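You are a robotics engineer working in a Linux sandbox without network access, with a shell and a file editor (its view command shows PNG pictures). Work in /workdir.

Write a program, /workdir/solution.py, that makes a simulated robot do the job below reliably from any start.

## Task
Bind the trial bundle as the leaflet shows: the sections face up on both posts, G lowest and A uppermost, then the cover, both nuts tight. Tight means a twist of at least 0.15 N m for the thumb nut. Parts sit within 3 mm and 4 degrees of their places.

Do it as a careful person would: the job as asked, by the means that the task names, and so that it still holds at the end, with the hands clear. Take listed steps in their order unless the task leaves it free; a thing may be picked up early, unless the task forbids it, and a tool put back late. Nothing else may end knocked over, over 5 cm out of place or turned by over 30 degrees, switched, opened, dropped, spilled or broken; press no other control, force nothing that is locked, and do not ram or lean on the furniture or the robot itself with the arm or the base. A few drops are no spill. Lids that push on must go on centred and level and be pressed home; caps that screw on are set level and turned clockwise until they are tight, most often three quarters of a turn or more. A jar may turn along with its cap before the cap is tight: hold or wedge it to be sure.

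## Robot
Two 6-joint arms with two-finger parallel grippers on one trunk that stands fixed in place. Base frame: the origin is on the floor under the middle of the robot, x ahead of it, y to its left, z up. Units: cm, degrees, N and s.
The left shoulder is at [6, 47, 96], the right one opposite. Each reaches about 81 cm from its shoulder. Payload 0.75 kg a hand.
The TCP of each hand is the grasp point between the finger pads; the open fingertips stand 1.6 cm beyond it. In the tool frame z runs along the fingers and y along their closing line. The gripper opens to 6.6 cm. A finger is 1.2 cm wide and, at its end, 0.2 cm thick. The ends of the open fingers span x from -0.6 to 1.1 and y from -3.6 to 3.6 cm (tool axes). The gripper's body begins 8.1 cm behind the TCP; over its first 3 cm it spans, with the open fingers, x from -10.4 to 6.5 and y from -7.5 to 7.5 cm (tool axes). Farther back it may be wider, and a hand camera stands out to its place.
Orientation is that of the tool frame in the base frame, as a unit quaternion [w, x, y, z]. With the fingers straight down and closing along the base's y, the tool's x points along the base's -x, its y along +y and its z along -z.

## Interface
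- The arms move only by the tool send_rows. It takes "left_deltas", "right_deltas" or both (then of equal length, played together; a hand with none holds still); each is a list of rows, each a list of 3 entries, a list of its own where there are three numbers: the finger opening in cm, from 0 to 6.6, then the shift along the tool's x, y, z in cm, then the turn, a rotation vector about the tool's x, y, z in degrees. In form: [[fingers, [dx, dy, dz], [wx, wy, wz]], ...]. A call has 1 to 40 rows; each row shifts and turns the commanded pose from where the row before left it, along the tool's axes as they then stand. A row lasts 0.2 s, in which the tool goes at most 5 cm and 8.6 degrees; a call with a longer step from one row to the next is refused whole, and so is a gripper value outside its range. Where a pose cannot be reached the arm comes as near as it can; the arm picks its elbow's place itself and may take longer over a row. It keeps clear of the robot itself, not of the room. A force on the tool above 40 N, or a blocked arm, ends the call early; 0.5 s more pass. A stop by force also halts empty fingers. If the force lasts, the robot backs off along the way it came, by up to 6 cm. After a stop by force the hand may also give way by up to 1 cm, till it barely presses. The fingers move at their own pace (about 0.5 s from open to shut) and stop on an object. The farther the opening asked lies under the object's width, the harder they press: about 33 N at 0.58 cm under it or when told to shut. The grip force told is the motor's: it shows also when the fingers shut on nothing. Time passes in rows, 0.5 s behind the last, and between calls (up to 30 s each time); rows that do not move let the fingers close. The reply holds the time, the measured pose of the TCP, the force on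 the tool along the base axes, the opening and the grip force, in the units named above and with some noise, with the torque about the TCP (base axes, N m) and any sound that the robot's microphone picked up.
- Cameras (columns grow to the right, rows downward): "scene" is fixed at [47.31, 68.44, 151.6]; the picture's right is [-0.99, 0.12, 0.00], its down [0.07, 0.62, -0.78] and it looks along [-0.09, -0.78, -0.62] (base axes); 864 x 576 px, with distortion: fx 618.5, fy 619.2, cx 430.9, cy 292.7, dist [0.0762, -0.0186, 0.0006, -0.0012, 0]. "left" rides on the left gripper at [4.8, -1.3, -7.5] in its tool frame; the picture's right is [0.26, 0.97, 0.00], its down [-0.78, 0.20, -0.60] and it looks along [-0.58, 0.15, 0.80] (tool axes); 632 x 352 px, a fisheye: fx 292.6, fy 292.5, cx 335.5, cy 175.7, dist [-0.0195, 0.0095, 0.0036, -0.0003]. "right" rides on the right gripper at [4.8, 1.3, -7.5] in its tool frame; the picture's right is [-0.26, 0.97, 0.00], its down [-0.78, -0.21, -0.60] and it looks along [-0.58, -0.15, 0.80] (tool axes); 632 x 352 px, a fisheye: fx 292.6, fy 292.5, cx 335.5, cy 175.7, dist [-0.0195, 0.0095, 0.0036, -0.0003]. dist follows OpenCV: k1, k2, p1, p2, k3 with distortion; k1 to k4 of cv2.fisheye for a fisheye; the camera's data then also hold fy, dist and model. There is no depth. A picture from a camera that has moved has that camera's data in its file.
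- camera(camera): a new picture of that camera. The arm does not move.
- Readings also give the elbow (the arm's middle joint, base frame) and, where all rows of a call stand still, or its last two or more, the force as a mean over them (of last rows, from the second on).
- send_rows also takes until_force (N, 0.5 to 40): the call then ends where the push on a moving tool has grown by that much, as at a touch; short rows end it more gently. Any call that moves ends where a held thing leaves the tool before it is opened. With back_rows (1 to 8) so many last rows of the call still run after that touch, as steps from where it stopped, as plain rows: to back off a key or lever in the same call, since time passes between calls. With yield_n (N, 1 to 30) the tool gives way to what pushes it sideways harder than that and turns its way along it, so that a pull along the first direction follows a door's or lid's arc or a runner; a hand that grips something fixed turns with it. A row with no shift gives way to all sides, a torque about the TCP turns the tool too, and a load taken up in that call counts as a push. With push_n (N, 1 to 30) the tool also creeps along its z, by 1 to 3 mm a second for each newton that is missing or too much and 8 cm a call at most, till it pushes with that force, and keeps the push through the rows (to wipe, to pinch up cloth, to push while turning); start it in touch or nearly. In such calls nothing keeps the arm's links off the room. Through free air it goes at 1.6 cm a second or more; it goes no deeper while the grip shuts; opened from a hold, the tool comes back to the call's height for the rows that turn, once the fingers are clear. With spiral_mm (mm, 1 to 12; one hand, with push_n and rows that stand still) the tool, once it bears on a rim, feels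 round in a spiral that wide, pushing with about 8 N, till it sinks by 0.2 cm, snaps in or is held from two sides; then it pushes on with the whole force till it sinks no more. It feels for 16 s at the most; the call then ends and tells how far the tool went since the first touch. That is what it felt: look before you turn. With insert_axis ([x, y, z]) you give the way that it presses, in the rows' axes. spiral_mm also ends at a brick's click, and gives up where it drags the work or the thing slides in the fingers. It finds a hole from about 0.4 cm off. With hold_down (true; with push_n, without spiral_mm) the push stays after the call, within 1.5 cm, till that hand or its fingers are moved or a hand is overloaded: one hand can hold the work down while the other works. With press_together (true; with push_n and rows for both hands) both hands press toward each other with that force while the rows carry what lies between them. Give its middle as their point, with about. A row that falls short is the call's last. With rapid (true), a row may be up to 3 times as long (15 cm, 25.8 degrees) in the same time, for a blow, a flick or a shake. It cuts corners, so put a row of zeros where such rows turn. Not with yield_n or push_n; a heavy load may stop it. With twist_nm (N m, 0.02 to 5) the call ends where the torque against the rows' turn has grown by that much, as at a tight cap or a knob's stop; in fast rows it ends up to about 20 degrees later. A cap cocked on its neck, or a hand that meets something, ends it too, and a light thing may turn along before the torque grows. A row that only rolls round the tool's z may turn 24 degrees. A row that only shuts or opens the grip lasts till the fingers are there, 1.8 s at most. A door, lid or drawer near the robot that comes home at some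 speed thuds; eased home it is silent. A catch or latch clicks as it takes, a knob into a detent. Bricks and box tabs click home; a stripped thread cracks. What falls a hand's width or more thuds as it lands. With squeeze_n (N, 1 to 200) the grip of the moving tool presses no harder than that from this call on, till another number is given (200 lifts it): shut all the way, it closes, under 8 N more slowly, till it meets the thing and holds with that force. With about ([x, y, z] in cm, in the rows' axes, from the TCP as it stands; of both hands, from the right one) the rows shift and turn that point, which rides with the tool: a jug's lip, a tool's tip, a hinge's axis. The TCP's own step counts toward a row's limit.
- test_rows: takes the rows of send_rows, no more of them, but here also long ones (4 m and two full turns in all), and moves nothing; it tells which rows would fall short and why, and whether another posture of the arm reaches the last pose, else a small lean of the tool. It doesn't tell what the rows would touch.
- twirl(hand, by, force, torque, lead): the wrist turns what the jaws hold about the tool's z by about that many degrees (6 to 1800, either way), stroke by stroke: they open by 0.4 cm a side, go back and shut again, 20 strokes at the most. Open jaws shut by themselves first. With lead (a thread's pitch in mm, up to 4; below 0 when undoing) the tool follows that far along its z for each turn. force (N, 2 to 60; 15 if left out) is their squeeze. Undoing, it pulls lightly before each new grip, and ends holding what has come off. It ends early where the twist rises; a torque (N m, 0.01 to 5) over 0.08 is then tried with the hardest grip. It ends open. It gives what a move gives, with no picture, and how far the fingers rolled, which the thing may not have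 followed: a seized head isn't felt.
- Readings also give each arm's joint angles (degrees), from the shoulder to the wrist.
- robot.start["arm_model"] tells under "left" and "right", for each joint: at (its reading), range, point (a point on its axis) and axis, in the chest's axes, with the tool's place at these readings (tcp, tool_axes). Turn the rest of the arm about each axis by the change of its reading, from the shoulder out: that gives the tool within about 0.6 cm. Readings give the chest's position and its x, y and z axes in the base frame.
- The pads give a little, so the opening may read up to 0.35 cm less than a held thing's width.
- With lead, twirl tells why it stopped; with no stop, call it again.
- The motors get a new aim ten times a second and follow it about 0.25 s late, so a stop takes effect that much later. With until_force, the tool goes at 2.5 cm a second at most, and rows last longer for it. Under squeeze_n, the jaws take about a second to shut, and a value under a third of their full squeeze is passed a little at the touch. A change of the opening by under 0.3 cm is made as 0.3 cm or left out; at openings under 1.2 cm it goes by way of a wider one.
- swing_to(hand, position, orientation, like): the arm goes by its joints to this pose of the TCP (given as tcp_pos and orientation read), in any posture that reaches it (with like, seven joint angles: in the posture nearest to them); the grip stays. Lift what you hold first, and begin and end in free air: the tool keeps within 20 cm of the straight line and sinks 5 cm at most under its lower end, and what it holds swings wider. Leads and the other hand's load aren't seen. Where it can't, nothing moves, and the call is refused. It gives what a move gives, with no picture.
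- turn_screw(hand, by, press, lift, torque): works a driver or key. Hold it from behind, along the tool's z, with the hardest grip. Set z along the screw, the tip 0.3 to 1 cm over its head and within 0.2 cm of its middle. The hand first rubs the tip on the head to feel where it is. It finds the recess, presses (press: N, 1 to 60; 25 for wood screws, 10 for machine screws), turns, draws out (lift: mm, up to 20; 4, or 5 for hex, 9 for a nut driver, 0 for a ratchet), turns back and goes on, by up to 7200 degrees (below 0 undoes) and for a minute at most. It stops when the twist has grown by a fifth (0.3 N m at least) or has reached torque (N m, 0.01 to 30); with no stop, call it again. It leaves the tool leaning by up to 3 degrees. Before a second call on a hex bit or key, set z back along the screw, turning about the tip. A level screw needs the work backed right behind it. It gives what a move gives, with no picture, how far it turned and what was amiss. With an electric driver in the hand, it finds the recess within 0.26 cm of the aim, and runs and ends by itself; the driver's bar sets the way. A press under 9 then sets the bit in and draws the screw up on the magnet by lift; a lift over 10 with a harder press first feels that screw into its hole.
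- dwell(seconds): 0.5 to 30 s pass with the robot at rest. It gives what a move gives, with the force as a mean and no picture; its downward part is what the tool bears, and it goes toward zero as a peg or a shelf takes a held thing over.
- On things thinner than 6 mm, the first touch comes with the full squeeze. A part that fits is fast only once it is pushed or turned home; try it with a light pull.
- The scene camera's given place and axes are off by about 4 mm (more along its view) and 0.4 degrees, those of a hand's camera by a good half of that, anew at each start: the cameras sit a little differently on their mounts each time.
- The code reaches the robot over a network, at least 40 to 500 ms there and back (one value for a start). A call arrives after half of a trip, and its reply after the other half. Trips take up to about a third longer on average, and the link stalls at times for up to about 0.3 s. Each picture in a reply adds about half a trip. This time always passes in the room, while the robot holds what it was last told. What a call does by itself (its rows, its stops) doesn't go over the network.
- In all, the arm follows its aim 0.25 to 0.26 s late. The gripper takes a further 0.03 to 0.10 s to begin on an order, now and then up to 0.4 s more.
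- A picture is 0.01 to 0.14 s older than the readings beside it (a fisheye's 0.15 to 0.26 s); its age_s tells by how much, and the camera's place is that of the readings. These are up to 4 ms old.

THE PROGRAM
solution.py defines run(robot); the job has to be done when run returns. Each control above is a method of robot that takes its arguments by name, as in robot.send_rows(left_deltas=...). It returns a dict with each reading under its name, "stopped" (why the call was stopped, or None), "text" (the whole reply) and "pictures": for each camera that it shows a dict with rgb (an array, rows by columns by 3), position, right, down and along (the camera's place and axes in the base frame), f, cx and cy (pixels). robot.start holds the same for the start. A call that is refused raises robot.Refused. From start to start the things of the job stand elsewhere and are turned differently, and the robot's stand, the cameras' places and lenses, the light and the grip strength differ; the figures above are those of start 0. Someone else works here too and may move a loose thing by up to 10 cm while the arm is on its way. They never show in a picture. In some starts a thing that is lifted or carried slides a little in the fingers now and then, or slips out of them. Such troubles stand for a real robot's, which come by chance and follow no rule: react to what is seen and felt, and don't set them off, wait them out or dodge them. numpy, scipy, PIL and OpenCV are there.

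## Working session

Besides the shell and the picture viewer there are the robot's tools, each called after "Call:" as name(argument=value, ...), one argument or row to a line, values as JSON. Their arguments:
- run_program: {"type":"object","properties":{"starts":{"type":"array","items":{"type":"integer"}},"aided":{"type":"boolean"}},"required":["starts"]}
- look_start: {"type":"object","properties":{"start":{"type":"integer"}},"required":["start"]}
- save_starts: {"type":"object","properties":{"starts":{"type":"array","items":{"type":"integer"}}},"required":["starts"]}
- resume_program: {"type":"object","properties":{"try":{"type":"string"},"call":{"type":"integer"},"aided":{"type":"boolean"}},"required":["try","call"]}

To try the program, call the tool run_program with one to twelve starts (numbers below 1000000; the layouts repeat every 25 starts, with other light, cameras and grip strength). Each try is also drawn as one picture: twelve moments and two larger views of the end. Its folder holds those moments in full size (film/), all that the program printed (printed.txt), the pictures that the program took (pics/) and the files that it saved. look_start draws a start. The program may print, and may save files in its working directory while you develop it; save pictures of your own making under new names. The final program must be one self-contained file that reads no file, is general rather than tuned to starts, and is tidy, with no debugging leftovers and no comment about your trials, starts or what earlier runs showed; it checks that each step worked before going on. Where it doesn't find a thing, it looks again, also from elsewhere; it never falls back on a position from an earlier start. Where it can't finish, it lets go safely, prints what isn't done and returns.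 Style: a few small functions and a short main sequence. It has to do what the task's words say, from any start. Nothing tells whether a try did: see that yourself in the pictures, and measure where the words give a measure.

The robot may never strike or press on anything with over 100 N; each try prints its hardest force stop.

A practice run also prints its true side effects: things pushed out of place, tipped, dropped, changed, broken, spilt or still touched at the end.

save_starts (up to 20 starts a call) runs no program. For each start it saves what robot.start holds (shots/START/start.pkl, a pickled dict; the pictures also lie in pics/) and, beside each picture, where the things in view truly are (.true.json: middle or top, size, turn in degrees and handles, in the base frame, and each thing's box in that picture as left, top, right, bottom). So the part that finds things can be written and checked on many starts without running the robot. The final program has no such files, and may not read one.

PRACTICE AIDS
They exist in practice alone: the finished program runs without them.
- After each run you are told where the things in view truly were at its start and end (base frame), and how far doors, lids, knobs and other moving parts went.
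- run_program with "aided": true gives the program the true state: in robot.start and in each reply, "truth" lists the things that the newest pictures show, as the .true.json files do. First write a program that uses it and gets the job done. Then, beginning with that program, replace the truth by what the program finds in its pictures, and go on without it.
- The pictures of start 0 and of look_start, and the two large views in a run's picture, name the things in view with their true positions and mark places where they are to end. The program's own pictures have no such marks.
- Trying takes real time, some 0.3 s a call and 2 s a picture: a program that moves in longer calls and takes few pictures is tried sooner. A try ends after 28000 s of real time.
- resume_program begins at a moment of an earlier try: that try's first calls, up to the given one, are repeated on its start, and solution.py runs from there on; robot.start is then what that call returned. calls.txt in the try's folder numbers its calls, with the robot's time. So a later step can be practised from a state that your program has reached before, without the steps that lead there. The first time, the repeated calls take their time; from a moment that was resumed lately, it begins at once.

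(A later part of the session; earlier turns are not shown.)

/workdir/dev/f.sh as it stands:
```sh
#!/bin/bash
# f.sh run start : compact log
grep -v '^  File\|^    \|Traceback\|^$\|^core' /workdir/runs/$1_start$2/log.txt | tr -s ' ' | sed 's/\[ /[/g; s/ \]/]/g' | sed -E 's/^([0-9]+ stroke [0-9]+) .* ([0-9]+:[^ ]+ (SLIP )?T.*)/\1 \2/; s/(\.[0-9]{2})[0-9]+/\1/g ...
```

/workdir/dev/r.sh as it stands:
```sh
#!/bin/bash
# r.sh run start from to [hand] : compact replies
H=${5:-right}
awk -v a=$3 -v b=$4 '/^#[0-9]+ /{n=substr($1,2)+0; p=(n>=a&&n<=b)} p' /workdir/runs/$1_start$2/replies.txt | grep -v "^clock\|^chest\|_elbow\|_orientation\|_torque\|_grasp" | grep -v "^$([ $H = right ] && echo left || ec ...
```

```bash
cd /workdir && cat src/70_plates.py
```

```text
# ---------------------------------------------------------------- the sections and the cover

FLAT = pose(np.array([Y, Z, X]).T)  # the tool on a plate: fingers toward the holes, pads on its faces
LET_GO = 2.  # the fingers open this much wider than a plate to leave it
APPROACH = shift(z=[[0], [-2], [-4.5]])
HOVER = shift(-6.5, 0, 4)  # over a standing plate and before its face, which the hand's camera then sees


def on_posts(room, plate, height):
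    """A plate's pose with its holes on the posts' axes, so far over their tips. It slopes down to the holes: more
    once they are on, and more where the wrist has to stay over the robot's stand."""
    least = np.interp(room.jig.pose[0, 3], (45, 50), (7, 3))
    middle, pitch = shift(z=plate.thickness / 2), np.interp(height, (-1.2, -.4), (min(9.4, 4 + 2.6 / plate.thickness), least))
    return room.jig.pose @ shift(z=POST_TOP + height) @ middle @ turn(y=pitch) @ middle


def depth(room):
    """How far a plate's holes are taken down the posts before it is let go."""
    return max(-1.7, room.height + .3 - POST_TOP)


def way_out(room, plate, tools):
    """For each grasp: two poses by which the opened fingers, as a ramp, let the tab edge down and leave it."""
    slope = tools[:, 1, 2] / tools[:, 0, 2]
    rim = shift(plate.front, tools[:, 1, 3] - slope * (tools[:, 0, 3] - plate.front), room.height + 2)
    ramp = turn(z=np.degrees(np.arctan(slope))) @ turn(y=40) @ shift(.3, 0, (plate.thickness + LET_GO) / 2)
    return room.jig.pose @ rim @ ramp @ FLAT @ turn(z=180 * (tools[:, 2, 1] < 0)) @ shift(z=[[0], [-6]])


def grasps(room, plate):
    """Poses of the tool on the plate's tab edge, and for each what it costs the right arm to lay the plate by it."""
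    offset, slant, flip = (cases := grid(spread(9, 1.5), spread(60, 10), (0, 180)))[abs(cases @ [4, 1, 0]) <= 50].T
    tools = shift(plate.front + 1.3, offset, -plate.thickness / 2) @ turn(z=slant) @ FLAT @ turn(z=flip)
    poses = np.r_[[on_posts(room, plate, height) @ tools for height in (3, depth(room))], way_out(room, plate, tools)]
    joints = room.right.solve(poses)
    clear = gaps(room.right, joints, [room.table, room.stand, *(sorter.hull() for sorter in room.sorters)], 2.7)
    clear = clear.min(-1).reshape(len(poses), -1).min(0)
    costs = 3 * room.right.strain(joints).max(0) + abs(offset) / 3 + abs(slant) / 40 + (2.5 - clear).clip(0)
    return tools, np.where(clear > .7, costs, np.inf)


def extractions(room, arm, plate, tools):
    """For each grasp: the plate's pose once that arm has drawn it out of its sorter, and what that costs."""
    slide, swing = grid(spread(15, 3), spread(30, 10)).T
    ends = plate.pose @ shift(-17.5 - 11 * abs(np.sin(np.radians(swing))), slide) @ turn(z=swing)
    costs = arm.strain(arm.solve(ends[:, None] @ tools)) + (abs(slide) / 10 + abs(swing) / 15)[:, None]
    joints = arm.solve(plate.pose @ np.array([[np.eye(4)], [shift(-5.5)], [HOVER]]) @ tools)
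    others = [other for sorter in room.sorters for other in (sorter, *sorter.plates) if other is not plate]
    clear = gaps(arm, joints[0], [room.table, room.stand, *others], 3.4).min(-1) > .4
    return ends[costs.argmin(0)], np.where(clear, costs.min(0) + arm.strain(joints).max(0), np.inf)


def hands_apart(arm, tool, tools):
    """How far a hand at each of these poses, or on its way there, stays from one that holds at the given pose."""
    first = Body(LINKS[2] + [Solid(finger) for finger in arm.fingers(3)], tool)
    second = np.concatenate([solid.points for solid in LINKS[2] + [Solid(finger) for finger in arm.fingers(4)]])
    return distances(place(tools @ APPROACH, second), [first])[..., 0].min(0)


def plan_pick(room, plate):
    """Which arm takes the plate out, by which grasp and to where. The right one lays it, after a handover if need be."""
    tools, laying = grasps(room, plate)
    ends, costs = extractions(room, room.right, plate, tools)
    if np.min(costs + laying) < np.min(laying) + 3:
        best = np.argmin(costs + laying)
        return room.right, tools[best], ends[best]
    ends, costs = extractions(room, room.left, plate, tools)
    for i in np.flatnonzero(np.isfinite(costs)):
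        apart = hands_apart(room.left, tools[i], tools[np.isfinite(laying)]) > 2
        costs[i] += abs(tools[i, 1, 3]) / 6 + laying[np.isfinite(laying)][apart].min(initial=np.inf)
    if np.isinf(costs.min()):
        raise Unfinished(f"no arm can bring {plate.name} to the posts")
    return room.left, tools[costs.argmin()], ends[costs.argmin()]


def refind(room, sorter):
    """Look at a sorter from the front, wherever it has gone."""
    tried = []
    for _ in range(3):
        if matched(fit_sorter(front_view(room, sorter, 42, tried, 8), sorter, 11), 50):
            return
    raise Unfinished("a sorter is no longer in sight")


def clasp(arm, plate):
    """Shut the fingers on a plate; tell whether they hold one of its thickness."""
    arm.grip(0)
    if -.25 < arm.width - plate.thickness < .15 and arm.width > EMPTY:
        arm.held, arm.in_hand = plate, inv(arm.tool) @ plate.pose
    return arm.held is plate


def see_standing(view, sorter, plate):
    """Find a plate that has shifted in its slot."""
    others, foot = [sorter, *(other for other in sorter.plates if other is not plate)], plate.pose
    motions = about(foot, (0, -.8), spread(5, .5), spread(1, .5), [0], spread(12, 3), spread(9, 4.5))
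    plate.pose = search(view, [plate], motions, others, .4)[0] @ foot
    met = fit(view, [plate], {plate: within(.7, 3)}, others)
    print("standing", plate.name, met[0], twist(inv(foot) @ plate.pose))
    if not matched(met, 40):
        plate.pose = foot
    return matched(met, 40)


def take_out(room, plate):
    """Draw a plate out of its sorter; give the arm that holds it."""
    sorter, shifted = next(sorter for sorter in room.sorters if plate in sorter.plates), False
    for attempt in range(6):
        arm, tool, end = plan_pick(room, plate)
        end, before = inv(plate.pose) @ end, plate.pose
        park(room, room.other(arm))
        arm.grip(6.6)
        travel(room, arm, arm.solve(plate.pose @ HOVER @ tool))
        view = arm.look()
        found = shifted and see_standing(view, sorter, plate)
        if not found:
            met = fit_sorter(view, sorter, 1)
            print("hover", plate.name, arm.hand, met.ravel(), twist(inv(before) @ plate.pose))
            found = matched(met, 30) or (attempt and met[:, 1].sum() < 60)
        if not found:
            refind(room, sorter)
            shifted = attempt > 0
            continue
        start, shifted = plate.pose, True
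        arm.grip(3.4)
        arm.glide(start @ shift(-5.5) @ tool)
        arm.settle(start @ tool, .25, (start @ tool)[:3, 2])
        with suppress(Dropped):
            if clasp(arm, plate):
                arm.glide(start @ shift(-5.5) @ tool, .35)
                arm.glide(start @ end @ tool, .5)
                sorter.plates.remove(plate)
                return arm
        plate.pose = start
        arm.grip(3.4)
        arm.glide(shift(z=6) @ arm.tool)
    raise Unfinished(f"{plate.name} can't be taken")


def see_held(view, arm, others):
    """Find in a picture how a plate lies between the pads: as is believed, or else shifted and bent down or up."""
    plate, tool, pads, tries = arm.held, arm.tool, place(inv(arm.in_hand), .5 * Z), []
    plate.pose = believed = tool @ arm.in_hand @ shift(z=pads[2] + plate.thickness / 2)
    view.adapt(plate, others)
    for pitch in None, 0, 4, -4, 8, -8:
        plate.pose = believed
        if pitch is not None:
            motions = about(believed @ shift(*pads), spread(3, .5), spread(3, .5), [0], [0], [pitch], spread(15, 2.5))
            plate.pose = search(view, [plate], motions, others)[0] @ believed
        met = fit(view, [plate], {plate: within((1, 1, .12), (2, 4, 4), pads)}, others)
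        tries.append((met[0, 0] + 8 * (pitch is None), met, plate.pose))
        if matched(met, 50, .8):
            break
    _, met, found = max(tries, key=lambda entry: entry[0])
    print("held", plate.name, met[0], twist(inv(tool @ arm.in_hand) @ found), len(tries))
    if matched(met, 50):
        arm.in_hand = inv(tool) @ found
    plate.pose = tool @ arm.in_hand
    return matched(met, 50)


def taking_grasps(room, plate):
    """The few best grasps that the left hand leaves free for the right one, and their costs."""
    tools, costs = grasps(room, plate)
    costs[hands_apart(room.left, inv(room.left.in_hand), tools) < 1.3] = np.inf
    best = np.argsort(costs)[:8]
    return tools[best], costs[best]


def meeting(room, plate):
    """A posture of the left arm that offers its plate where the right one can take it."""
    left, right, random = room.left, room.right, np.random.default_rng(0)
    tools, costs = taking_grasps(room, plate)
    x, y, z, yaw, swing, lean = random.uniform([22, -22, 104, -180, -50, -20], [48, 22, 120, 180, 50, 20], (8000, 6)).T
    poses = shift(x, y, z) @ turn(z=yaw) @ UPRIGHT @ turn(z=swing) @ turn(y=lean) @ shift(-plate.front)
    giving, which = left.solve(poses @ inv(left.in_hand)), random.integers(4, size=len(poses))
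    taking = right.solve(poses @ tools[which] @ APPROACH)
    costs = (costs[which] + 2 * left.strain(giving) + right.strain(taking).sum(0) + abs(lean) / 60
             + norm(giving - left.joints, axis=1) / 200 + abs(taking[0, :, 3]) / 300)
    for i in np.argsort(costs)[:min(200, np.isfinite(costs).sum())]:
        giver = [Body(solids, frame) for solids, frame in zip(LINKS, left.links(giving[i]))]
        if gaps(left, giving[i], room.obstacles(left)).min() > 2 and gaps(right, taking[:, i], giver, 4).min() > 1.3:
            return giving[i]
    raise Unfinished(f"no place to hand {plate.name} over")


def hand_over(room, plate):
    left, right, tried = room.left, room.right, []
    travel(room, left, meeting(room, plate))
    right.grip(6.6)
    for _ in range(3):
        tried.append(viewpoint(room, right, [plate], 24, tried, screens=left.bodies()))
        travel(room, right, tried[-1])
        if see_held(right.look(), left, left.bodies()):
            break
    else:
        raise Unfinished(f"{plate.name} is not in the left hand")
    tools, costs = taking_grasps(room, plate)
    joints = right.solve(plate.pose @ tools @ APPROACH)
    clear = gaps(right, joints, left.bodies(), 4).reshape(len(joints), len(tools), -1).min((0, 2)) > .8
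    costs = np.where(clear, costs + 2 * right.strain(joints).max(0), np.inf)
    if np.isinf(costs.min()):
        raise Unfinished(f"the right hand can't get at {plate.name}")
    tool = plate.pose @ tools[costs.argmin()]
    right.grip(4)
    travel(room, right, joints[-1, costs.argmin()])
    right.settle(tool, .2, tool[:3, 2])
    if not clasp(right, plate):
        raise Unfinished(f"the right hand missed {plate.name}")
    left.held = None
    left.grip(3)
    left.glide(left.tool @ shift(z=-7))
    left.grip(6.6)
    park(room, left)


def look_again(arm, first):
    """A new picture from a camera that hasn't been moved since the first one was registered."""
    view = arm.look()
    view.pose = first.pose @ inv(arm.camera(first.read, arm.errors)) @ view.pose
    return view


def watch_posts(room, plate):
    """Bring the plate over the posts and the left camera to where it sees both; give its picture of the jig."""
    left, right, tried = room.left, room.right, []
    ghost = copy(plate)
    ghost.pose = on_posts(room, plate, 1)
    hand = [Body(solids, frame) for solids, frame in zip(LINKS, right.links(right.solve(ghost.pose @ inv(right.in_hand))))]
    left.grip(6.6)
    for _ in range(4):
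        travel(room, right, right.solve(shift(-4, -6) @ on_posts(room, plate, 16) @ inv(right.in_hand)))
        waiting = [*right.bodies(), plate]
        tried.append(viewpoint(room, left, [ghost, room.posts, room.stack[-1]], 16, tried, [ghost, *hand], 4, hand + waiting, cone=53))
        travel(room, left, tried[-1])
        view = left.look()
        if register(room, view, 3, waiting):
            left.calibrate(view)
            travel(room, right, right.solve(shift(-1.5) @ on_posts(room, plate, 2) @ inv(right.in_hand)))
            if see_held(look_again(left, view), right, right.bodies()):
                return view
    raise Unfinished(f"{plate.name} is not seen over the posts")


def thread(room, plate, first):
    """Guide the plate's holes onto the posts by sight, and well down them."""
    arm = room.right

    def holes():
        if not any(see_held(look_again(room.left, first), arm, arm.bodies()) for _ in range(3)):
            raise Unfinished(f"{plate.name} is not in the right hand")
        found = place(inv(room.jig.pose) @ plate.pose, POSTS - plate.thickness * Z) - POSTS - POST_TOP * Z
        print("holes", found.ravel())
        return found

    def tool_at(height, x=0., y=0.):
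        return shift(x, y) @ on_posts(room, plate, height) @ inv(arm.in_hand)

    for attempt in range(6):
        for _ in range(3):
            arm.settle(tool_at(.5), .08, point=arm.in_hand[:3, 3])
            if norm(holes()[:, :2], axis=1).max() < .14:
                break
        sweep = min(.1 * attempt, .3)
        path = [tool_at(.3 - i / 20, sweep * np.cos(i * np.pi / 4), sweep * np.sin(i * np.pi / 4)) for i in range(17)]
        arm.follow(arm.solve(np.array([*path, tool_at(-1.2)])), .06)
        height = holes()[:, 2].max()
        if height < -.55:
            arm.follow([arm.solve(shift(z=min(0, depth(room) - height)) @ arm.tool)], .06)
            holes()
            return
        sight = first.pose[:3, 3] - place(room.jig.pose, POST_TOP * Z)
        first.pose = shift(*-sight * (height + .1).clip(-.15, .4) / sight[2]) @ first.pose
    raise Unfinished(f"{plate.name} doesn't go onto the posts")


def lies_flat(room, plate, first):
    view, screens = look_again(room.left, first), room.right.bodies()
    plate.pose = rest = room.jig.pose @ shift(z=room.height + plate.thickness)
    view.adapt(plate, screens)
    met = fit(view, [plate], {plate: within((.05, .05, .5), 2)}, screens)
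    miss, plate.pose = twist(inv(rest) @ plate.pose), rest
    print("lies", met[0], miss)
    return matched(met, 50) and norm(miss[:2]) < .6 and miss[2] < .4


def press_down(room, spot):
    """Rub and push a plate that hangs on the posts down with the shut fingertips."""
    arm, away = room.right, room.right.joints
    tools = spot @ pinch(*grid(np.arange(0, 360, 15), spread(40, 10)).T)
    tool = tools[np.argmin(effort(arm, arm.solve(tools)) + tools[:, 2, 2] + 9 * (room_around(room, arm, tools) < 1))]
    over = shift(z=POST_TOP + 2 - room.height) @ tool
    travel(room, arm, arm.solve(over))
    arm.grip(0)
    arm.follow(arm.solve(between(arm.tool, shift(z=-.5) @ tool, 4)), .15, until_force=10)
    arm.send([arm.aim] * 2, push_n=15, spiral_mm=4, insert_axis=(-arm.told[2, :3]).tolist())
    arm.aim = arm.told
    arm.glide(over)
    arm.resume()
    travel(room, arm, away)


def leave_flat(room, plate, first):
    """Let the threaded plate down, and see to it that it lies flat."""
    arm = room.right
    arm.held = None
    arm.grip(plate.thickness + LET_GO)
    for tool in way_out(room, plate, inv(arm.in_hand)[None])[:, 0]:
        arm.glide(tool, .4)
    spots = [(-.4, 0), (0, -1.5), (0, 1.5), (-1.5, 0)]
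    while not lies_flat(room, plate, first):
        if not spots:
            raise Unfinished(f"{plate.name} doesn't lie flat on the posts")
        press_down(room, plate.pose @ shift(*spots.pop(0)))


def lay(room, plate):
    if take_out(room, plate) is room.left:
        hand_over(room, plate)
    first = watch_posts(room, plate)
    thread(room, plate, first)
    leave_flat(room, plate, first)
    room.stack.append(plate)
```

```bash
cd /workdir && cat src/80_nuts.py src/90_main.py; cat dev/sol_main.py
```

```text
# ---------------------------------------------------------------- the nuts

NUT_OPENING = 3.5
TIGHT = .15  # N m
RUN_DOWN = 1950  # a nut turns freely by at least so many degrees before it meets the cover
KEPT_OUT = Body([box((-40, 18.6), (-90, 90), (78, 84.2))])
LOOKOUTS = [[(-20, -14), (-19, 0), (-20, 14)], [(-14, -16), (-6, -16), (1, -16)], [(-14, 16), (-6, 16), (1, 16)],
            [(-16, -8), (-16, 0), (-16, 8)], [(-28, -12), (-28, 0), (-28, 12)], [(-25, -25), (-10, -25)], [(-25, 25), (-10, 25)]]


def pinch(yaw, tilt, roll=0.):
    """The tool on a standing nut, turned about the nut's axis and leaning, with its tips just off the ground."""
    lean = np.radians(tilt)
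    height = .35 + .55 * np.cos(lean) + .7 * abs(np.sin(lean))
    return shift(z=height) @ turn(z=yaw) @ turn(x=roll) @ turn(y=180 + tilt) @ shift(z=-1.05)


def effort(arm, joints):
    """A cost for fine work, which a stretched arm does badly."""
    return arm.strain(joints) + ((52 - joints[..., 2]) / 14).clip(0) ** 2


def room_around(room, arm, tools):
    """How far a hand at these poses stays from all but the ground under its fingertips, and how far it is read
    to stay from the zone round the stand that the controller keeps it out of."""
    joints = arm.solve(tools).reshape(-1, 6)
    others = [body for body in room.obstacles(arm) if body is not room.table and body.pose is not room.jig.pose]
    hand = np.concatenate([solid.points for solid in LINKS[2] + [Solid(finger) for finger in arm.fingers(NUT_OPENING)]])
    upper = place(tools.reshape(-1, 4, 4), hand[hand[:, 2] < -2])
    read = place(links(arm.shoulder, arm.side, joints - arm.errors[:6])[2], hand)
    clear = np.c_[gaps(arm, joints, others, NUT_OPENING), distances(upper, [room.table, room.bundle()]), distances(read, [KEPT_OUT])]
    return clear.min(-1).reshape(tools.shape[:-2])


def spot_nuts(room, view):
    """Nuts at the places, on the table or on the cover, where the picture shows small brass discs."""
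    xs, ys = np.arange(-38, 9, .25), spread(42, .25)
    feet = grid(xs, ys, [TABLE - BOARD])
    feet[(abs(feet[:, 0] + 6.2) < 7.7) & (abs(feet[:, 1]) < 10.8), 2] = room.height
    feet = place(room.jig.pose, feet).reshape(len(xs), len(ys), 3)
    points = feet + .8 * Z
    sight = unit(points - view.pose[:3, 3])
    side = unit(np.cross(Z, sight))
    ways = [np.cos(angle) * side + np.sin(angle) * np.cross(sight, side) for angle in np.radians(np.arange(0, 360, 45))]
    red, green, blue = cv2.split(cv2.GaussianBlur(view.rgb, (0, 0), 1))
    brass = (9 * (3 * green - red - 2 * blue) / (red + green + blue + .03) - 1.25).clip(0, 1)
    inside, around = (np.mean([sample(brass, view.project(points + radius * way)) for way in ways], axis=0) for radius in (.6, 1.7))
    score = cv2.GaussianBlur(inside - 1.3 * around, (0, 0), 1)
    peaks = np.flatnonzero((score == cv2.dilate(score, np.ones((13, 13)))) & (score > .2))
    peaks = peaks[np.argsort(-score.flat[peaks])]
    feet, points, sight = (each.reshape(-1, 3)[peaks] for each in (feet, points, sight))
    screens = [room.bundle(), *room.sorters, *room.furniture()]
    taken = [Nut(room.jig.pose @ shift(*post + z * Z)) for post in POSTS for z in (room.height, POST_TOP - .5)]
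    shown = view.sees(points, screens) & view.clear(points + 5 * sight, taken) if len(peaks) else []
    print("spots", score.flat[peaks][shown], feet[shown].ravel())
    return [Nut(shift(*foot)) for foot in feet[shown]]


def see_nut(room, view, nut, doubt, motions=(np.eye(4),)):
    """Fit a nut to a picture, starting after each of these motions, of which the first is the likeliest.
    Tell whether the best fit is good."""
    tries, screens = [Nut(motion @ nut.pose) for motion in motions], [room.bundle(), room.stand, *room.sorters]
    mets = [fit(view, [each], {each: doubt}, screens, (8, 6, 4, 3, 2, 2))[0] for each in tries]
    best = np.argmax([2 * found - shown - 5 * (i > 0) for i, (found, shown) in enumerate(mets)])
    print("nut", best, mets[best], tries[best].pose[:3, 3], tries[best].pose[:3, 2])
    if matched(mets[best], 16, .6):
        nut.pose = tries[best].pose
    return matched(mets[best], 16, .6)


def nuts_in(room, view):
    """The loose nuts that a picture shows."""
    nearby = shift(*grid(*[(0, -.4, .4, -.8, .8)] * 2).T)
    return [nut for nut in spot_nuts(room, view)[:4] if see_nut(room, view, nut, within((.6, .6, .15), .5), nearby)]


def find_nut(room):
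    arm, tried = room.right, []
    park(room, room.left)
    arm.grip(6.6)
    for spots in LOOKOUTS * 2:
        ghosts = [Nut(room.jig.pose @ shift(x, y, TABLE - BOARD)) for x, y in spots]
        screens = [room.bundle(), room.stand, *room.sorters]
        tried.append(viewpoint(room, arm, ghosts, 24, tried, screens=screens, cone=50))
        travel(room, arm, tried[-1])
        view = arm.look()
        if register(room, exact := copy(view), 3, room.bound):
            arm.calibrate(view := exact)
        if nuts := nuts_in(room, view):
            return nuts[0]
    raise Unfinished("a nut is not found")


def placings(arm, tools, frame):
    """For each way of holding a nut: the best turn at which to bring it to that frame, and what this costs."""
    frames = frame @ turn(z=np.arange(0, 360, 15))
    joints = arm.solve(frames[:, None] @ tools)
    costs = effort(arm, joints) + abs(joints[..., 5]) / 300
    return frames[costs.argmin(0)], costs.min(0)


def plan_pinch(room, arm, nut, post):
    """The pose of an arm's tool on a loose nut that leaves most room and, if it can, also suits the post; and its cost."""
    random, most = np.random.default_rng(0), np.array([np.inf, 52, 10])
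    cases = random.uniform([0, -50, -10], [360, 50, 10], (2500, 3)) * np.c_[np.ones((2500, 2)), random.random(2500) ** 3]
    for scale in 6, 3, 1.5, .7, 0:
        tools = pinch(*cases.T)
        poses = nut.pose @ tools @ APPROACH
        clear = room_around(room, arm, poses).min(0)
        costs = (effort(arm, arm.solve(poses)).max(0) + 2 * (1.8 - clear).clip(0) ** 2 - 20 * clear.clip(None, 0)
                 + abs(cases[:, 2]) / 6 + abs(cases[:, 1]) / 60
                 + (placings(arm, tools, post)[1].clip(0, 1.5) if arm is room.right else 2.5))
        best = np.argsort(costs)[:30]
        cases = np.r_[cases[best], cases[best].repeat(10, 0) + random.normal(0, scale, (300, 3))].clip(-most, most)
    print("pinch", arm.hand, cases[0], clear[best[0]], costs[best[0]], arm.solve(poses[0, best[0]]))
    return costs[best[0]], arm, tools[best[0]]


def squared(tool, nut):
    """How a nut lies in the hand once the pads have centred it and squared it up."""
    seen = inv(tool) @ nut.pose @ shift(z=.85)
    return shift(seen[0, 3], 0, seen[2, 3]) @ turn(y=np.degrees(np.arctan2(seen[0, 2], seen[2, 2]))) @ shift(z=-.85)


def slide(room, sorter, way):
    """Take an empty sorter by the walls of a middle slot and slide it along the table."""
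    arm = room.left if sorter.pose[1, 3] > room.jig.pose[1, 3] else room.right
    slot, yaw, tilt = grid((-2.75, 2.75), (0, 180), spread(30, 10)).T
    tools = sorter.pose @ shift(0, slot, 3.2) @ pinch(yaw, tilt)
    tool = tools[np.argmin(effort(arm, arm.solve(np.array([tools, shift(*way) @ tools]))).sum(0) + abs(tilt) / 60)]
    park(room, room.other(arm))
    travel(room, arm, arm.solve(tool @ APPROACH[-1, 0]))
    arm.grip(4.4)
    arm.settle(tool, .4, tool[:3, 2])
    arm.grip(0, 15)
    print("slide", arm.width, way)
    if arm.width > 1:
        arm.glide(shift(*way + .2 * Z) @ tool, .3)
        sorter.move(shift(*way))
        sorter.aside = sorter.aside + way
    arm.grip(4.4)
    arm.glide(arm.tool @ APPROACH[-1, 0])
    park(room, arm)


def choose_pinch(room, nut, post):
    """The arm that takes a nut and its tool's pose on it: the right one, unless the left gets at it much better.
    A sorter that is in the way of both is slid aside."""
    for _ in range(3):
        plans = [plan_pinch(room, room.right, nut, post)]
        if plans[0][0] > 4:
            park(room, room.right)
            plans.append(plan_pinch(room, room.left, nut, post))
        cost, arm, tool = min(plans, key=lambda plan: plan[0])
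        near = [sorter for sorter in room.sorters if distances(nut.pose[None, :3, 3], [sorter]) < 8 and not sorter.aside.any()]
        if cost < 8 or not near:
            break
        slide(room, near[0], 8 * unit((near[0].pose - nut.pose)[:3, 3] * [1, 1, 0]))
    if cost > 40:
        raise Unfinished("no hand can get at a nut")
    park(room, room.other(arm))
    return arm, tool


def pick_nut(room, nut, post):
    """Take a nut up, from its last known place if there is one; give the arm and the pose of its tool on the nut."""
    for attempt in range(8):
        nut = nut or find_nut(room)
        (arm, tool), aimed = choose_pinch(room, nut, post), nut.pose[:3, 3]
        travel(room, arm, arm.solve(nut.pose @ tool @ APPROACH[-1, 0]))
        arm.grip(NUT_OPENING)
        nut = min(nuts_in(room, arm.look()), key=lambda seen: norm(seen.pose[:3, 3] - aimed), default=None)
        if not nut or norm(nut.pose[:3, 3] - aimed) > 1.5:
            continue
        nut.pose = shift(*nut.pose[:3, 3])
        if arm.settle(nut.pose @ tool, .2, (nut.pose @ tool)[:3, 2]) < .35 + .1 * attempt:
            arm.grip(0)
        print("grip", arm.width, twist(inv(nut.pose @ tool) @ arm.tool))
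        if abs(arm.width - 2 * NUT_RADIUS) < .4:
            arm.held, arm.in_hand = nut, squared(arm.tool, nut)
        else:
            arm.grip(NUT_OPENING)
        with suppress(Dropped):
            arm.glide(shift(z=.5) @ arm.tool @ APPROACH[-1, 0], .4)
        if arm.held:
            return arm, tool
    raise Unfinished("a nut can't be taken up")


def see_held_nut(room, arm, view):
    doubt = within((.15, .1, .15), (2, 6, .1), .85 * Z)
    slips = about(arm.tool @ shift(z=1.05), (0, -.35, .35), [0], (0, -.35, .35), [0], (0, -12, 12, -24, 24), [0])
    if not see_nut(room, view, arm.held, doubt, slips):
        return False
    arm.in_hand = inv(arm.tool) @ arm.held.pose
    return True


def release_nut(arm):
    arm.held = None
    arm.grip(NUT_OPENING)
    arm.glide(arm.tool @ APPROACH[-1, 0])


def resting_place(room, arm):
    """Where a hand can stand its nut so that the right one gets at it with ease: on the cover or before the jig."""
    spots = [[-8, 0, room.height]] if arm is room.right else grid((-28, -25, -22), spread(21, 3), [TABLE - BOARD])
    frames = (room.jig.pose @ shift(*np.transpose(spots))[:, None] @ turn(z=np.arange(0, 360, 15))).reshape(-1, 4, 4)
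    tools, crowding = frames @ inv(arm.in_hand), [room.stand, *room.sorters]
    costs = effort(arm, arm.solve(tools)) + (2 - room_around(room, arm, tools)).clip(0) ** 2
    costs += (9 - distances(frames[:, None, :3, 3] + 5 * Z, crowding).min(-1)).clip(0) / 2
    return frames[np.argmin(costs + norm(frames[:, :3, 3] - room.right.shoulder[:3, 3], axis=1) / 20)]


def rest_nut(room, arm):
    """Stand the held nut down, to take it anew from there."""
    nut, frame = arm.held, resting_place(room, arm)
    travel(room, arm, arm.solve(shift(z=3) @ frame @ inv(arm.in_hand)))
    see_held_nut(room, arm, arm.look())
    arm.settle(shift(z=.3) @ frame @ inv(arm.in_hand), .4, point=arm.in_hand[:3, 3])
    arm.glide(shift(z=frame[2, 3] - .1 - nut.pose[2, 3]) @ arm.tool, .07)
    release_nut(arm)
    park(room, room.left)
    return Nut(shift(*frame[:3, 3]))


def sight_post(room, view, post, others):
    """Where a post's tip is for the right arm, from a picture of its own camera."""
    tries = []
    for start in shift(*grid((0, -.6, .6), (0, -.6, .6)).T):
        moved, cover, posts = copy(view), copy(room.stack[-1]), copy(room.posts)
        moved.pose = start @ view.pose
        free = {moved: within(.5, 1, place(inv(view.pose), post[:3, 3])), cover: within((.1, .1, .03), .3), posts: within((.1, .1, .01), .2)}
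        met = fit(moved, [cover, posts, room.jig], free, [*others, *room.bound], (14, 14, 10, 8, 6, 4, 3, 2))
        seen = place(view.pose @ inv(moved.pose) @ posts.pose @ inv(room.posts.pose), post[:3, 3])
        tries.append(((1, 3, 0) @ met @ (2, -1), seen, met))
        if matched(met[0], 40, .65) and matched(met[1], 10, .75):
            break
    _, seen, met = max(tries, key=lambda entry: entry[0])
    print("post", len(tries), met.ravel(), seen - post[:3, 3])
    return seen


def seat_nut(room, post):
    """Put the held nut on a post by sight and let go of it; tell whether it went on."""
    arm, nut = room.right, room.right.held
    frame = placings(arm, inv(arm.in_hand)[None], post)[0][0]
    aside = unit((frame @ inv(arm.in_hand))[:3, 0] * [-1, -1, 0])
    travel(room, arm, arm.solve(shift(z=4) @ frame @ inv(arm.in_hand)))
    for attempt in range(3):
        arm.glide(shift(*(aside + Z)) @ frame @ inv(arm.in_hand))
        view = arm.look()
        if not see_held_nut(room, arm, view) or (attempt and nut.pose[2, 2] < np.cos(np.radians(7))):
            break
        tip = sight_post(room, view, post, [nut])
        arm.settle(pose(frame[:3, :3], tip + .45 * Z) @ inv(arm.in_hand), .07, point=arm.in_hand[:3, 3])
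        arm.glide(shift(z=tip[2] - .8 - nut.pose[2, 3]) @ arm.tool, .07)
        seen = see_held_nut(room, arm, arm.look())
        off = nut.pose[:3, 3] - tip
        print("seat", off)
        if seen and off[2] < -.4 and norm(off[:2]) < .35:
            release_nut(arm)
            return True
        arm.glide(shift(z=2) @ arm.tool, .2)
    return False


def plan_strokes(room, foot):
    """The tool's poses on a nut, 5 degrees apart, in the longest clockwise stroke that needs little lean."""
    arm, yaws, best = room.right, np.arange(720, 0, -5), (0,)
    for tilt in np.arange(0, -45, -4):
        tools = foot @ pinch(yaws, tilt)
        good = (effort(arm, arm.solve(tools)) < .5) & (room_around(room, arm, tools) > 1.2)
        for run in np.split(np.arange(len(yaws)), np.flatnonzero(np.diff(good)) + 1):
            if good[run[0]] and min(len(run), 60) + tilt / 5 > best[0]:
                best = min(len(run), 60) + tilt / 5, pinch(yaws[run[:60]], tilt)
                plan = tilt, yaws[run[:60]][[0, -1]]
    if not best[0]:
        raise Unfinished("the right hand can't turn a nut on its post")
    print("strokes", *plan)
    return best[1]


def stroke(arm, tools, careful_from):
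    """Turn the gripped nut through these poses; from the given one on in short steps, till it is well tight or the
    pads slip. Give how many poses were passed, the greatest twist felt, and whether the pads slipped."""
    done, felt, narrowest, across = 0, 0, arm.width, (inv(tools[0]) @ arm.tool)[0, 3]
    while done < len(tools) - 1:
        path = tools[done + 1:max(done + 3, careful_from) + 1]
        went, done = arm.follow(arm.solve(path)), done + len(path)
        felt = max(felt, now := arm.reply["right_torque"] @ arm.told[:3, 2] / arm.told[2, 2])
        drift, narrowest = (inv(tools[done]) @ arm.tool)[0, 3] - across, min(narrowest, arm.width)
        slipped = not went or abs(drift) > .55 or arm.width > narrowest + .08 or arm.width < 1.8
        LOG.append(f"{5 * done}:{now:.2f}/{drift:.1f}/{arm.width}")
        if slipped or felt > well_tight(tools[0]):
            break
    return done, felt, slipped


def well_tight(tool):
    """The twist to be felt on a tight nut: more with a leaning tool, which also feels other loads."""
    return 2 * TIGHT + .25 * norm(tool[:2, 2])


LOG = []


def find_on_post(room, post, tool, turned):
    """Look at the nut on a post, turned on by so many degrees; give where it will stand once it is tight, or None."""
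    arm, sunk = room.right, .45 * min(1, turned / RUN_DOWN)
    nut = Nut(shift(z=-.65 - sunk) @ post)
    travel(room, arm, arm.solve(shift(z=2.8) @ post @ tool))
    arm.glide(shift(z=.8) @ post @ tool)
    if see_nut(room, arm.look(), nut, within(.4, .5), shift(*grid((0, -.4, .4), (0, -.4, .4)).T)):
        return shift(*nut.pose[:3, 3] - (.45 - sunk) * Z)


def screw_down(room, post):
    """Turn a nut clockwise, stroke by stroke, till it is well tight or the hardest grip can do no more.
    Tell whether it got tight."""
    arm, seat, turned, slips = room.right, shift(z=room.height - POST_TOP) @ post, 0, 0
    tools = plan_strokes(room, seat)
    for _ in range(4):
        foot = find_on_post(room, post, tools[0], turned)
        while foot is not None and turned < 2 * RUN_DOWN:
            arm.settle(foot @ tools[0], .25)
            arm.grip(0)
            if abs(arm.width - 2 * NUT_RADIUS) > .4:
                break
            done, felt, slipped = stroke(arm, foot @ tools, 0 if slips else (RUN_DOWN - turned) // 5)
            turned, slips = turned + 5 * done, slips + (slipped and felt > TIGHT)
            print("stroke", turned, *LOG, "SLIP" * bool(slipped))
            LOG.clear()
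            if slips > 1 or (felt > well_tight(tools[0]) and turned > RUN_DOWN):
                room.bound.append(Nut(seat))
                release_nut(arm)
                return True
            arm.grip(NUT_OPENING)
            arm.follow(arm.solve(shift(z=1.5) @ foot @ tools[done::-1]))
        release_nut(arm)
    return False


def bind(room, post):
    """Put a nut on the post whose tip has this pose, and tighten it."""
    nut = None
    for _ in range(8):
        try:
            arm, tool = pick_nut(room, nut, post)
            handy = abs(tool[2, 1]) < .07 and tool[2, 2] < -.85 and placings(arm, tool[None], post)[1][0] < 1.5
            if not (arm is room.right and (nut or handy) and seat_nut(room, post)):
                nut = rest_nut(room, arm)
            elif screw_down(room, post):
                return
            else:
                nut = None
        except Dropped:
            nut = None
    raise Unfinished("a nut is not tight")


# ---------------------------------------------------------------- the job

def let_go(room, arm):
    """Lower what the hand still holds till it rests on something, and draw the hand back."""
    with suppress(Unfinished):
        if arm.held:
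            arm.follow(arm.solve(between(arm.tool, shift(z=TABLE - arm.tool[2, 3]) @ arm.tool, 12)), .15, until_force=12)
            arm.glide(shift(z=1.5) @ arm.tool)
    arm.held = None
    arm.grip(max(arm.opening, NUT_OPENING))
    arm.glide(arm.tool @ APPROACH[-1, 0])
    with suppress(Unfinished):
        park(room, arm)


def run(robot):
    room = Room(robot)
    try:
        survey(room)
        for plate in room.plates:
            lay(room, plate)
        park(room, room.left)
        for post in POSTS:
            bind(room, room.jig.pose @ shift(*post + POST_TOP * Z))
        for sorter in room.sorters:
            if sorter.aside.any():
                slide(room, sorter, -sorter.aside)
        print("The bundle is bound.")
    except (Unfinished, robot.Refused) as reason:
        left_over = [plate.name for plate in room.plates if plate not in room.stack] + ["a nut"] * (2 - len(room.bound))
        print(f"Stopped, as {reason}. Not in place: {', '.join(left_over)}.")
    for arm in room.right, room.left:
        with suppress(robot.Refused):
            let_go(room, arm)
import sys; sys.path.insert(0,'/workdir/dev')
import os; os.environ['OMP_NUM_THREADS']=os.environ['OPENBLAS_NUM_THREADS']='1'
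from rig import *
def run(robot):
    room=begin(robot)
    try:
        survey(room); save(room,'survey')
        for plate in room.plates:
            lay(room,plate); save(room,plate.name[-1])
        park(room,room.left)
        for i,post in enumerate(POSTS):
            bind(room,room.jig.pose@shift(*(post+POST_TOP*Z))); save(room,f'n{i}')
        for sorter in room.sorters:
            if sorter.aside.any(): slide(room, sorter, -sorter.aside)
        print('DONE')
    except Exception as e:
        log(traceback.format_exc()); print('FAIL',room.robot.n,repr(e),'<'.join(f.name for f in traceback.extract_tb(e.__traceback__)[::-1][:6]))
        for c in 'scene','left','right': room.robot.camera(camera=c)
    for arm in room.right,room.left: let_go(room,arm)
```

```bash
cd /workdir && dev/r.sh 038 12 449 460 right 420; grep -n "^45[0-9] \|^44[0-9] " runs/038_start12/quiet.txt | cut -c1-160 | head -30; dev/f.sh 038 12 200 | grep -n "spots\|nut \|pinch\|slide" | head -12
```

```text
#449 grip<pick_nut  {deltas: 2 squeeze_n: 200} p: [20.46 -5.16 79.23] F: [-2.5 -5.1 0.3] w: 3.47 J: [64.3 37.5 0.0 89.1 16.5 63.6 -122.2] right joints allow a turn about the tools z of: [40.0 -40.0] 
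#450 look<look<pick_nut dwell {seconds: 0.5} p: [20.45 -5.15 79.24] F: [-2.2 -4.5 -0.9] mean force: [-2.1 -4.47 0.06] w: 3.47 J: [64.3 37.5 0.0 89.1 16.6 63.6 -122.2] 
#451 look<look<pick_nut camera {camera: right} taken 
#452 follow<settle  {deltas: 2} p: [20.05 -3.85 78.91] F: [-2.7 -7.2 3.0] w: 3.47 J: [65.3 37.9 0.0 88.9 17.6 60.6 -122.9] right joints allow a turn about the tools z of: [20.0 -20.0] 
#453 follow<settle  {deltas: 9} p: [19.08 -4.36 76.16] F: [0.3 1.7 2.1] w: 3.47 J: [66.2 40.8 0.0 89.9 18.1 58.2 -123.4] right hand out of reach approached as far as the arm can: row 7 (row 7: the arm would meet the robots body; short by 0.4 cm and 0.0 degrees) right joints allow a turn about the tools z of: [0.0 0.0] 
#454 follow<settle  {deltas: 1} p: [19.72 -3.95 77.6] F: [-0.6 -1.6 -3.9] w: 3.47 J: [65.4 39.8 0.0 88.5 18.1 60.4 -123.6] right joints allow a turn about the tools z of: [20.0 -30.0] 
#455 follow<settle  {deltas: 6} p: [19.03 -4.15 76.36] F: [2.2 1.7 2.7] w: 3.47 J: [66.0 40.8 0.0 89.5 18.9 58.7 -124.3] right hand out of reach approached as far as the arm can: row 6 (row 6: the arm would meet the robots body; short by 0.4 cm and 0.0 degrees) right joints allow a turn about the tools z of: [0.0 0.0] 
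#456 follow<settle  {deltas: 1} p: [19.74 -3.77 78.06] F: [-1.3 -1.1 -4.0] w: 3.47 J: [65.5 39.5 0.0 87.9 18.1 61.2 -123.9] right joints allow a turn about the tools z of: [30.0 -30.0] 
#457 follow<settle  {deltas: 7} p: [19.01 -4.07 76.61] F: [1.9 1.9 2.1] w: 3.47 J: [66.1 40.7 0.0 89.2 18.8 59.1 -124.5] right hand out of reach approached as far as the arm can: row 7 (row 7: the arm would meet the robots body; short by 0.4 cm and 0.0 degrees) right joints allow a turn about the tools z of: [0.0 0.0] 
#458 follow<settle  {deltas: 1} p: [19.84 -3.59 78.55] F: [-2.0 -1.4 -4.1] w: 3.47 J: [65.5 39.1 0.0 87.4 17.7 61.8 -123.5] right joints allow a turn about the tools z of: [40.0 -40.0] 
#459 follow<settle  {deltas: 8} p: [19.06 -3.99 76.85] F: [1.2 2.5 2.2] w: 3.47 J: [66.1 40.4 0.0 89.2 18.6 59.3 -124.5] right joints allow a turn about the tools z of: [0.0 0.0] 
#460 follow<glide  {deltas: 5} p: [21.0 -3.61 82.84] F: [-0.8 -0.2 -3.9] w: 3.47 J: [64.4 35.4 0.0 84.7 16.4 68.4 -122.6] right joints allow a turn about the tools z of: [290.0 -50.0] 

49:453 settle [ 0.38 -0.03  0.88]
50:455 settle [0.35 0.19 1.11]
51:457 settle [0.32 0.27 1.36]
52:459 settle [0.36 0.34 1.6 ]
54:446 spots [0.75 0.27] [19.83 -4.43 74. 27.93 -25.9 74.]
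55:446 nut 5 [35 54] [19.59 -4.43 73.99] [-0. -0. 1.] 
56:446 nut 0 [47 54] [27.89 -26.2 74.] [-0. -0. 1.] 
57:446 pinch right [176.61 -22.18 -1.43] 0.01 7.14 [63.57 41.35 90.31 24.68 58.63 -128.26]
58:447 pinch left [181.81 -19.08 -0.03] 0.18 8.19 [68.46 55.35 60.72 18.91 71.59 -116.97]
59:451 spots [0.42] [19.83 -3.93 74.]
60:451 nut 15 [45 54] [19.22 -3.87 73.91] [-0. 0. 1.] T[18.3, -4.2][74.0, 75.3] y-104 t0
62:460 pinch right [186.95 -35.83 9.12] 0.11 8.29 [62.81 55.49 66.92 24.4 86.47 -129.1]
63:461 pinch left [181.68 -23.27 -0.08] 0.09 8.87 [67.21 55.71 61.26 22.61 73.2 -119.65]
64:464 spots [0.49] [19.83 -3.68 74.]
65:464 nut 6 [43 54] [19.28 -3.87 73.96] [-0. -0. 1.] 
67:473 pinch right [176.91 -25.58 -0.52] -0.02 7.87 [63.12 43.65 86.79 26.63 62.75 -129.07]
```

```bash
cd /workdir && dev/r.sh 038 20 72 121 right 260 | grep -v "dwell\|camera" | head -50; ls runs/038_start20 runs/038_start20/film | head -60
```

```text
#72 follow<settle  {deltas: 2} p: [32.79 -14.65 89.3] F: [1.0 4.9 -6.4] w: 0.36 J: [77.7 30.0 0.0 125.5 -99.7 78.0 66.6] right joints allow a turn about the tools z of: [100.0 -240.0] 
#73 follow<settle  {deltas: 4} p: [32.5 -13.63 87.54] F: [-0.8 -3.5 3.0] w: 0.36 J: [78.3 33.9 0.0 123.8 -101.0 78.5 69.7] right joints allow a turn about the tools z of: [100.0 -240.0] 
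#74 follow<settle  {deltas: 2} p: [32.87 -14.88 89.31] F: [0.6 5.1 -6.8] w: 0.36 J: [77.5 30.2 0.0 126.0 -100.6 78.7 67.3] right joints allow a turn about the tools z of: [100.0 -240.0] 
#75 follow<settle  {deltas: 5} p: [32.57 -14.35 87.66] F: [-0.6 -4.0 2.8] w: 0.36 J: [78.1 34.0 0.0 124.8 -101.2 79.8 70.0] right joints allow a turn about the tools z of: [100.0 -240.0] 
#76 follow<settle  {deltas: 2} p: [32.89 -14.91 89.31] F: [0.6 4.6 -6.3] w: 0.36 J: [77.5 30.3 0.0 126.1 -100.6 78.9 67.3] right joints allow a turn about the tools z of: [100.0 -240.0] 
#77 follow<settle  {deltas: 5} p: [32.51 -14.14 87.54] F: [-1.1 -2.8 2.0] w: 0.36 J: [78.3 34.4 0.0 124.4 -101.2 79.8 70.1] right joints allow a turn about the tools z of: [100.0 -240.0] 
#78 follow<settle  {deltas: 2} p: [32.92 -14.99 89.3] F: [1.3 3.9 -7.0] w: 0.36 J: [77.3 30.3 0.0 126.3 -100.9 78.9 67.6] right joints allow a turn about the tools z of: [100.0 -240.0] 
#79 follow<settle  {deltas: 5} p: [32.67 -14.12 87.53] F: [-0.6 -4.1 3.5] w: 0.36 J: [78.0 34.3 0.0 124.2 -101.2 79.6 69.9] right joints allow a turn about the tools z of: [100.0 -240.0] 
#82 follow<settle  {deltas: 2} p: [33.05 -14.92 89.2] F: [0.0 4.8 -6.2] w: 0.36 J: [77.2 30.6 0.0 125.8 -100.5 78.8 67.5] right joints allow a turn about the tools z of: [100.0 -240.0] 
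#83 follow<settle  {deltas: 5} p: [32.66 -14.34 87.55] F: [0.0 -3.6 2.3] w: 0.36 J: [78.0 34.2 0.0 124.5 -101.0 79.7 70.0] right joints allow a turn about the tools z of: [100.0 -240.0] 
#84 follow<settle  {deltas: 2} p: [32.82 -14.98 89.4] F: [0.6 5.0 -6.8] w: 0.36 J: [77.6 30.2 0.0 126.0 -100.1 79.0 67.1] right joints allow a turn about the tools z of: [100.0 -240.0] 
#85 follow<settle  {deltas: 5} p: [32.6 -14.15 87.73] F: [0.1 -4.0 2.5] w: 0.36 J: [78.2 33.9 0.0 124.3 -100.8 79.6 69.6] right joints allow a turn about the tools z of: [100.0 -240.0] 
#86 follow<settle  {deltas: 1} p: [32.97 -14.99 89.13] F: [1.2 5.2 -6.3] w: 0.36 J: [77.3 30.7 0.0 125.8 -100.3 79.0 67.2] right joints allow a turn about the tools z of: [100.0 -240.0] 
#87 follow<settle  {deltas: 4} p: [32.8 -14.21 87.44] F: [-0.7 -4.8 2.4] w: 0.36 J: [77.9 34.6 0.0 123.8 -100.8 79.7 69.5] right joints allow a turn about the tools z of: [100.0 -240.0] 
#88 follow<settle  {deltas: 2} p: [32.83 -14.87 89.16] F: [0.5 4.0 -5.9] w: 0.36 J: [77.6 30.7 0.0 125.7 -100.1 79.1 67.3] right joints allow a turn about the tools z of: [100.0 -240.0] 
#89 follow<settle  {deltas: 4} p: [32.52 -14.15 87.53] F: [-0.1 -4.4 3.5] w: 0.36 J: [78.3 34.4 0.0 124.4 -101.2 79.8 70.1] right joints allow a turn about the tools z of: [100.0 -240.0] 
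#92 follow<settle  {deltas: 2} p: [32.97 -14.84 89.25] F: [1.8 4.8 -6.7] w: 0.36 J: [77.4 30.5 0.0 125.4 -99.9 78.7 66.6] right joints allow a turn about the tools z of: [100.0 -240.0] 
#93 follow<settle  {deltas: 4} p: [32.71 -14.18 87.68] F: [-1.1 -3.4 2.7] w: 0.36 J: [78.0 34.1 0.0 124.0 -100.6 79.7 69.2] right joints allow a turn about the tools z of: [100.0 -240.0] 
#94 follow<settle  {deltas: 2} p: [32.86 -14.9 89.2] F: [0.9 4.5 -7.0] w: 0.36 J: [77.5 30.6 0.0 125.6 -100.0 78.9 67.0] right joints allow a turn about the tools z of: [100.0 -240.0] 
#95 follow<settle  {deltas: 4} p: [32.65 -14.14 87.61] F: [-1.6 -4.4 2.4] w: 0.36 J: [78.1 34.3 0.0 123.9 -100.6 79.8 69.3] right joints allow a turn about the tools z of: [100.0 -240.0] 
#98 follow<thread  {deltas: 11} p: [32.85 -14.26 86.72] F: [-0.1 3.7 -3.7] w: 0.4 J: [77.6 34.7 0.0 123.8 -100.3 77.8 69.6] right joints allow a turn about the tools z of: [100.0 -240.0] 
#101 follow<settle  {deltas: 2} p: [32.99 -15.08 89.38] F: [0.5 4.7 -6.6] w: 0.36 J: [77.0 28.5 0.0 126.6 -99.8 76.2 66.1] right joints allow a turn about the tools z of: [110.0 -240.0] 
#102 follow<settle  {deltas: 5} p: [32.64 -14.28 87.68] F: [0.4 -3.1 2.7] w: 0.36 J: [77.9 32.4 0.0 124.8 -100.0 77.0 68.6] right joints allow a turn about the tools z of: [100.0 -240.0] 
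#105 follow<settle  {deltas: 2} p: [33.01 -15.03 89.11] F: [1.1 4.1 -6.7] w: 0.36 J: [77.2 30.0 0.0 126.0 -100.0 77.7 67.2] right joints allow a turn about the tools z of: [100.0 -240.0] 
#106 follow<settle  {deltas: 4} p: [32.64 -14.35 87.64] F: [-1.0 -4.4 3.1] w: 0.36 J: [78.0 33.6 0.0 124.6 -100.5 79.0 69.7] right joints allow a turn about the tools z of: [100.0 -240.0] 
#109 follow<settle  {deltas: 2} p: [33.1 -14.88 89.17] F: [1.2 5.2 -6.8] w: 0.36 J: [77.2 30.7 0.0 125.3 -99.8 78.7 67.3] right joints allow a turn about the tools z of: [100.0 -240.0] 
#110 follow<settle  {deltas: 4} p: [32.78 -14.2 87.36] F: [-0.2 -4.5 2.0] w: 0.36 J: [78.0 34.8 0.0 123.5 -100.3 79.7 69.8] right joints allow a turn about the tools z of: [100.0 -240.0] 
#111 follow<settle  {deltas: 2} p: [32.92 -14.86 89.29] F: [0.6 4.5 -6.3] w: 0.36 J: [77.4 30.2 0.0 125.4 -99.5 78.5 66.8] right joints allow a turn about the tools z of: [100.0 -240.0] 
#112 follow<settle  {deltas: 5} p: [32.69 -14.03 87.62] F: [0.2 -4.3 2.6] w: 0.36 J: [78.1 34.2 0.0 123.5 -100.0 79.3 69.3] right joints allow a turn about the tools z of: [100.0 -240.0] 
#113 follow<settle  {deltas: 2} p: [32.82 -14.85 89.2] F: [0.8 4.2 -6.7] w: 0.36 J: [77.7 30.7 0.0 125.4 -99.6 79.0 67.0] right joints allow a turn about the tools z of: [100.0 -240.0] 
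#114 follow<settle  {deltas: 4} p: [32.55 -14.18 87.71] F: [-0.2 -4.5 3.1] w: 0.36 J: [78.3 34.0 0.0 123.9 -100.0 79.6 69.4] right joints allow a turn about the tools z of: [100.0 -240.0] 
#115 follow<settle  {deltas: 2} p: [33.06 -14.85 89.35] F: [1.2 5.3 -7.1] w: 0.36 J: [77.2 30.3 0.0 125.4 -99.9 78.6 66.7] right joints allow a turn about the tools z of: [100.0 -240.0] 
#116 follow<settle  {deltas: 5} p: [32.78 -14.12 87.51] F: [-1.0 -4.3 2.5] w: 0.36 J: [77.9 34.4 0.0 123.8 -100.7 79.4 69.9] right joints allow a turn about the tools z of: [100.0 -240.0] 
#119 follow<thread  {deltas: 14} p: [32.79 -14.26 86.72] F: [1.3 4.7 -4.6] w: 0.36 J: [77.7 34.6 0.0 123.9 -100.2 77.7 70.0] right joints allow a turn about the tools z of: [100.0 -240.0] 

runs/038_start20:
calls.txt
ck_survey.pkl
film
film.png
fit007_find_jig.jpg
fit010_register.jpg
fit013_register.jpg
fit016_register.jpg
fit020_register.jpg
fit023_register.jpg
fit026_register.jpg
fit029_fit_sorter.jpg
fit033_fit_sorter.jpg
fit036_fit_sorter.jpg
fit040_fit_sorter.jpg
fit051_see_held.jpg
fit068_register.jpg
fit071_see_held.jpg
fit081_see_held.jpg
fit091_see_held.jpg
fit097_see_held.jpg
fit100_see_held.jpg
fit104_see_held.jpg
fit108_see_held.jpg
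fit118_see_held.jpg
fit121_see_held.jpg
fit131_see_held.jpg
fit137_see_held.jpg
fit141_see_held.jpg
fit144_see_held.jpg
fit154_see_held.jpg
fit157_see_held.jpg
fit165_see_held.jpg
fit173_see_held.jpg
fit176_see_held.jpg
fit180_see_held.jpg
fit183_see_held.jpg
log.txt
look010.pkl
look013.pkl
look016.pkl
look020.pkl
look023.pkl
look026.pkl
look029.pkl
look033.pkl
look036.pkl
look040.pkl
look051.pkl
look068.pkl
look071.pkl
look081.pkl
look091.pkl
look097.pkl
look100.pkl
look104.pkl
look108.pkl
look118.pkl
look121.pkl
```

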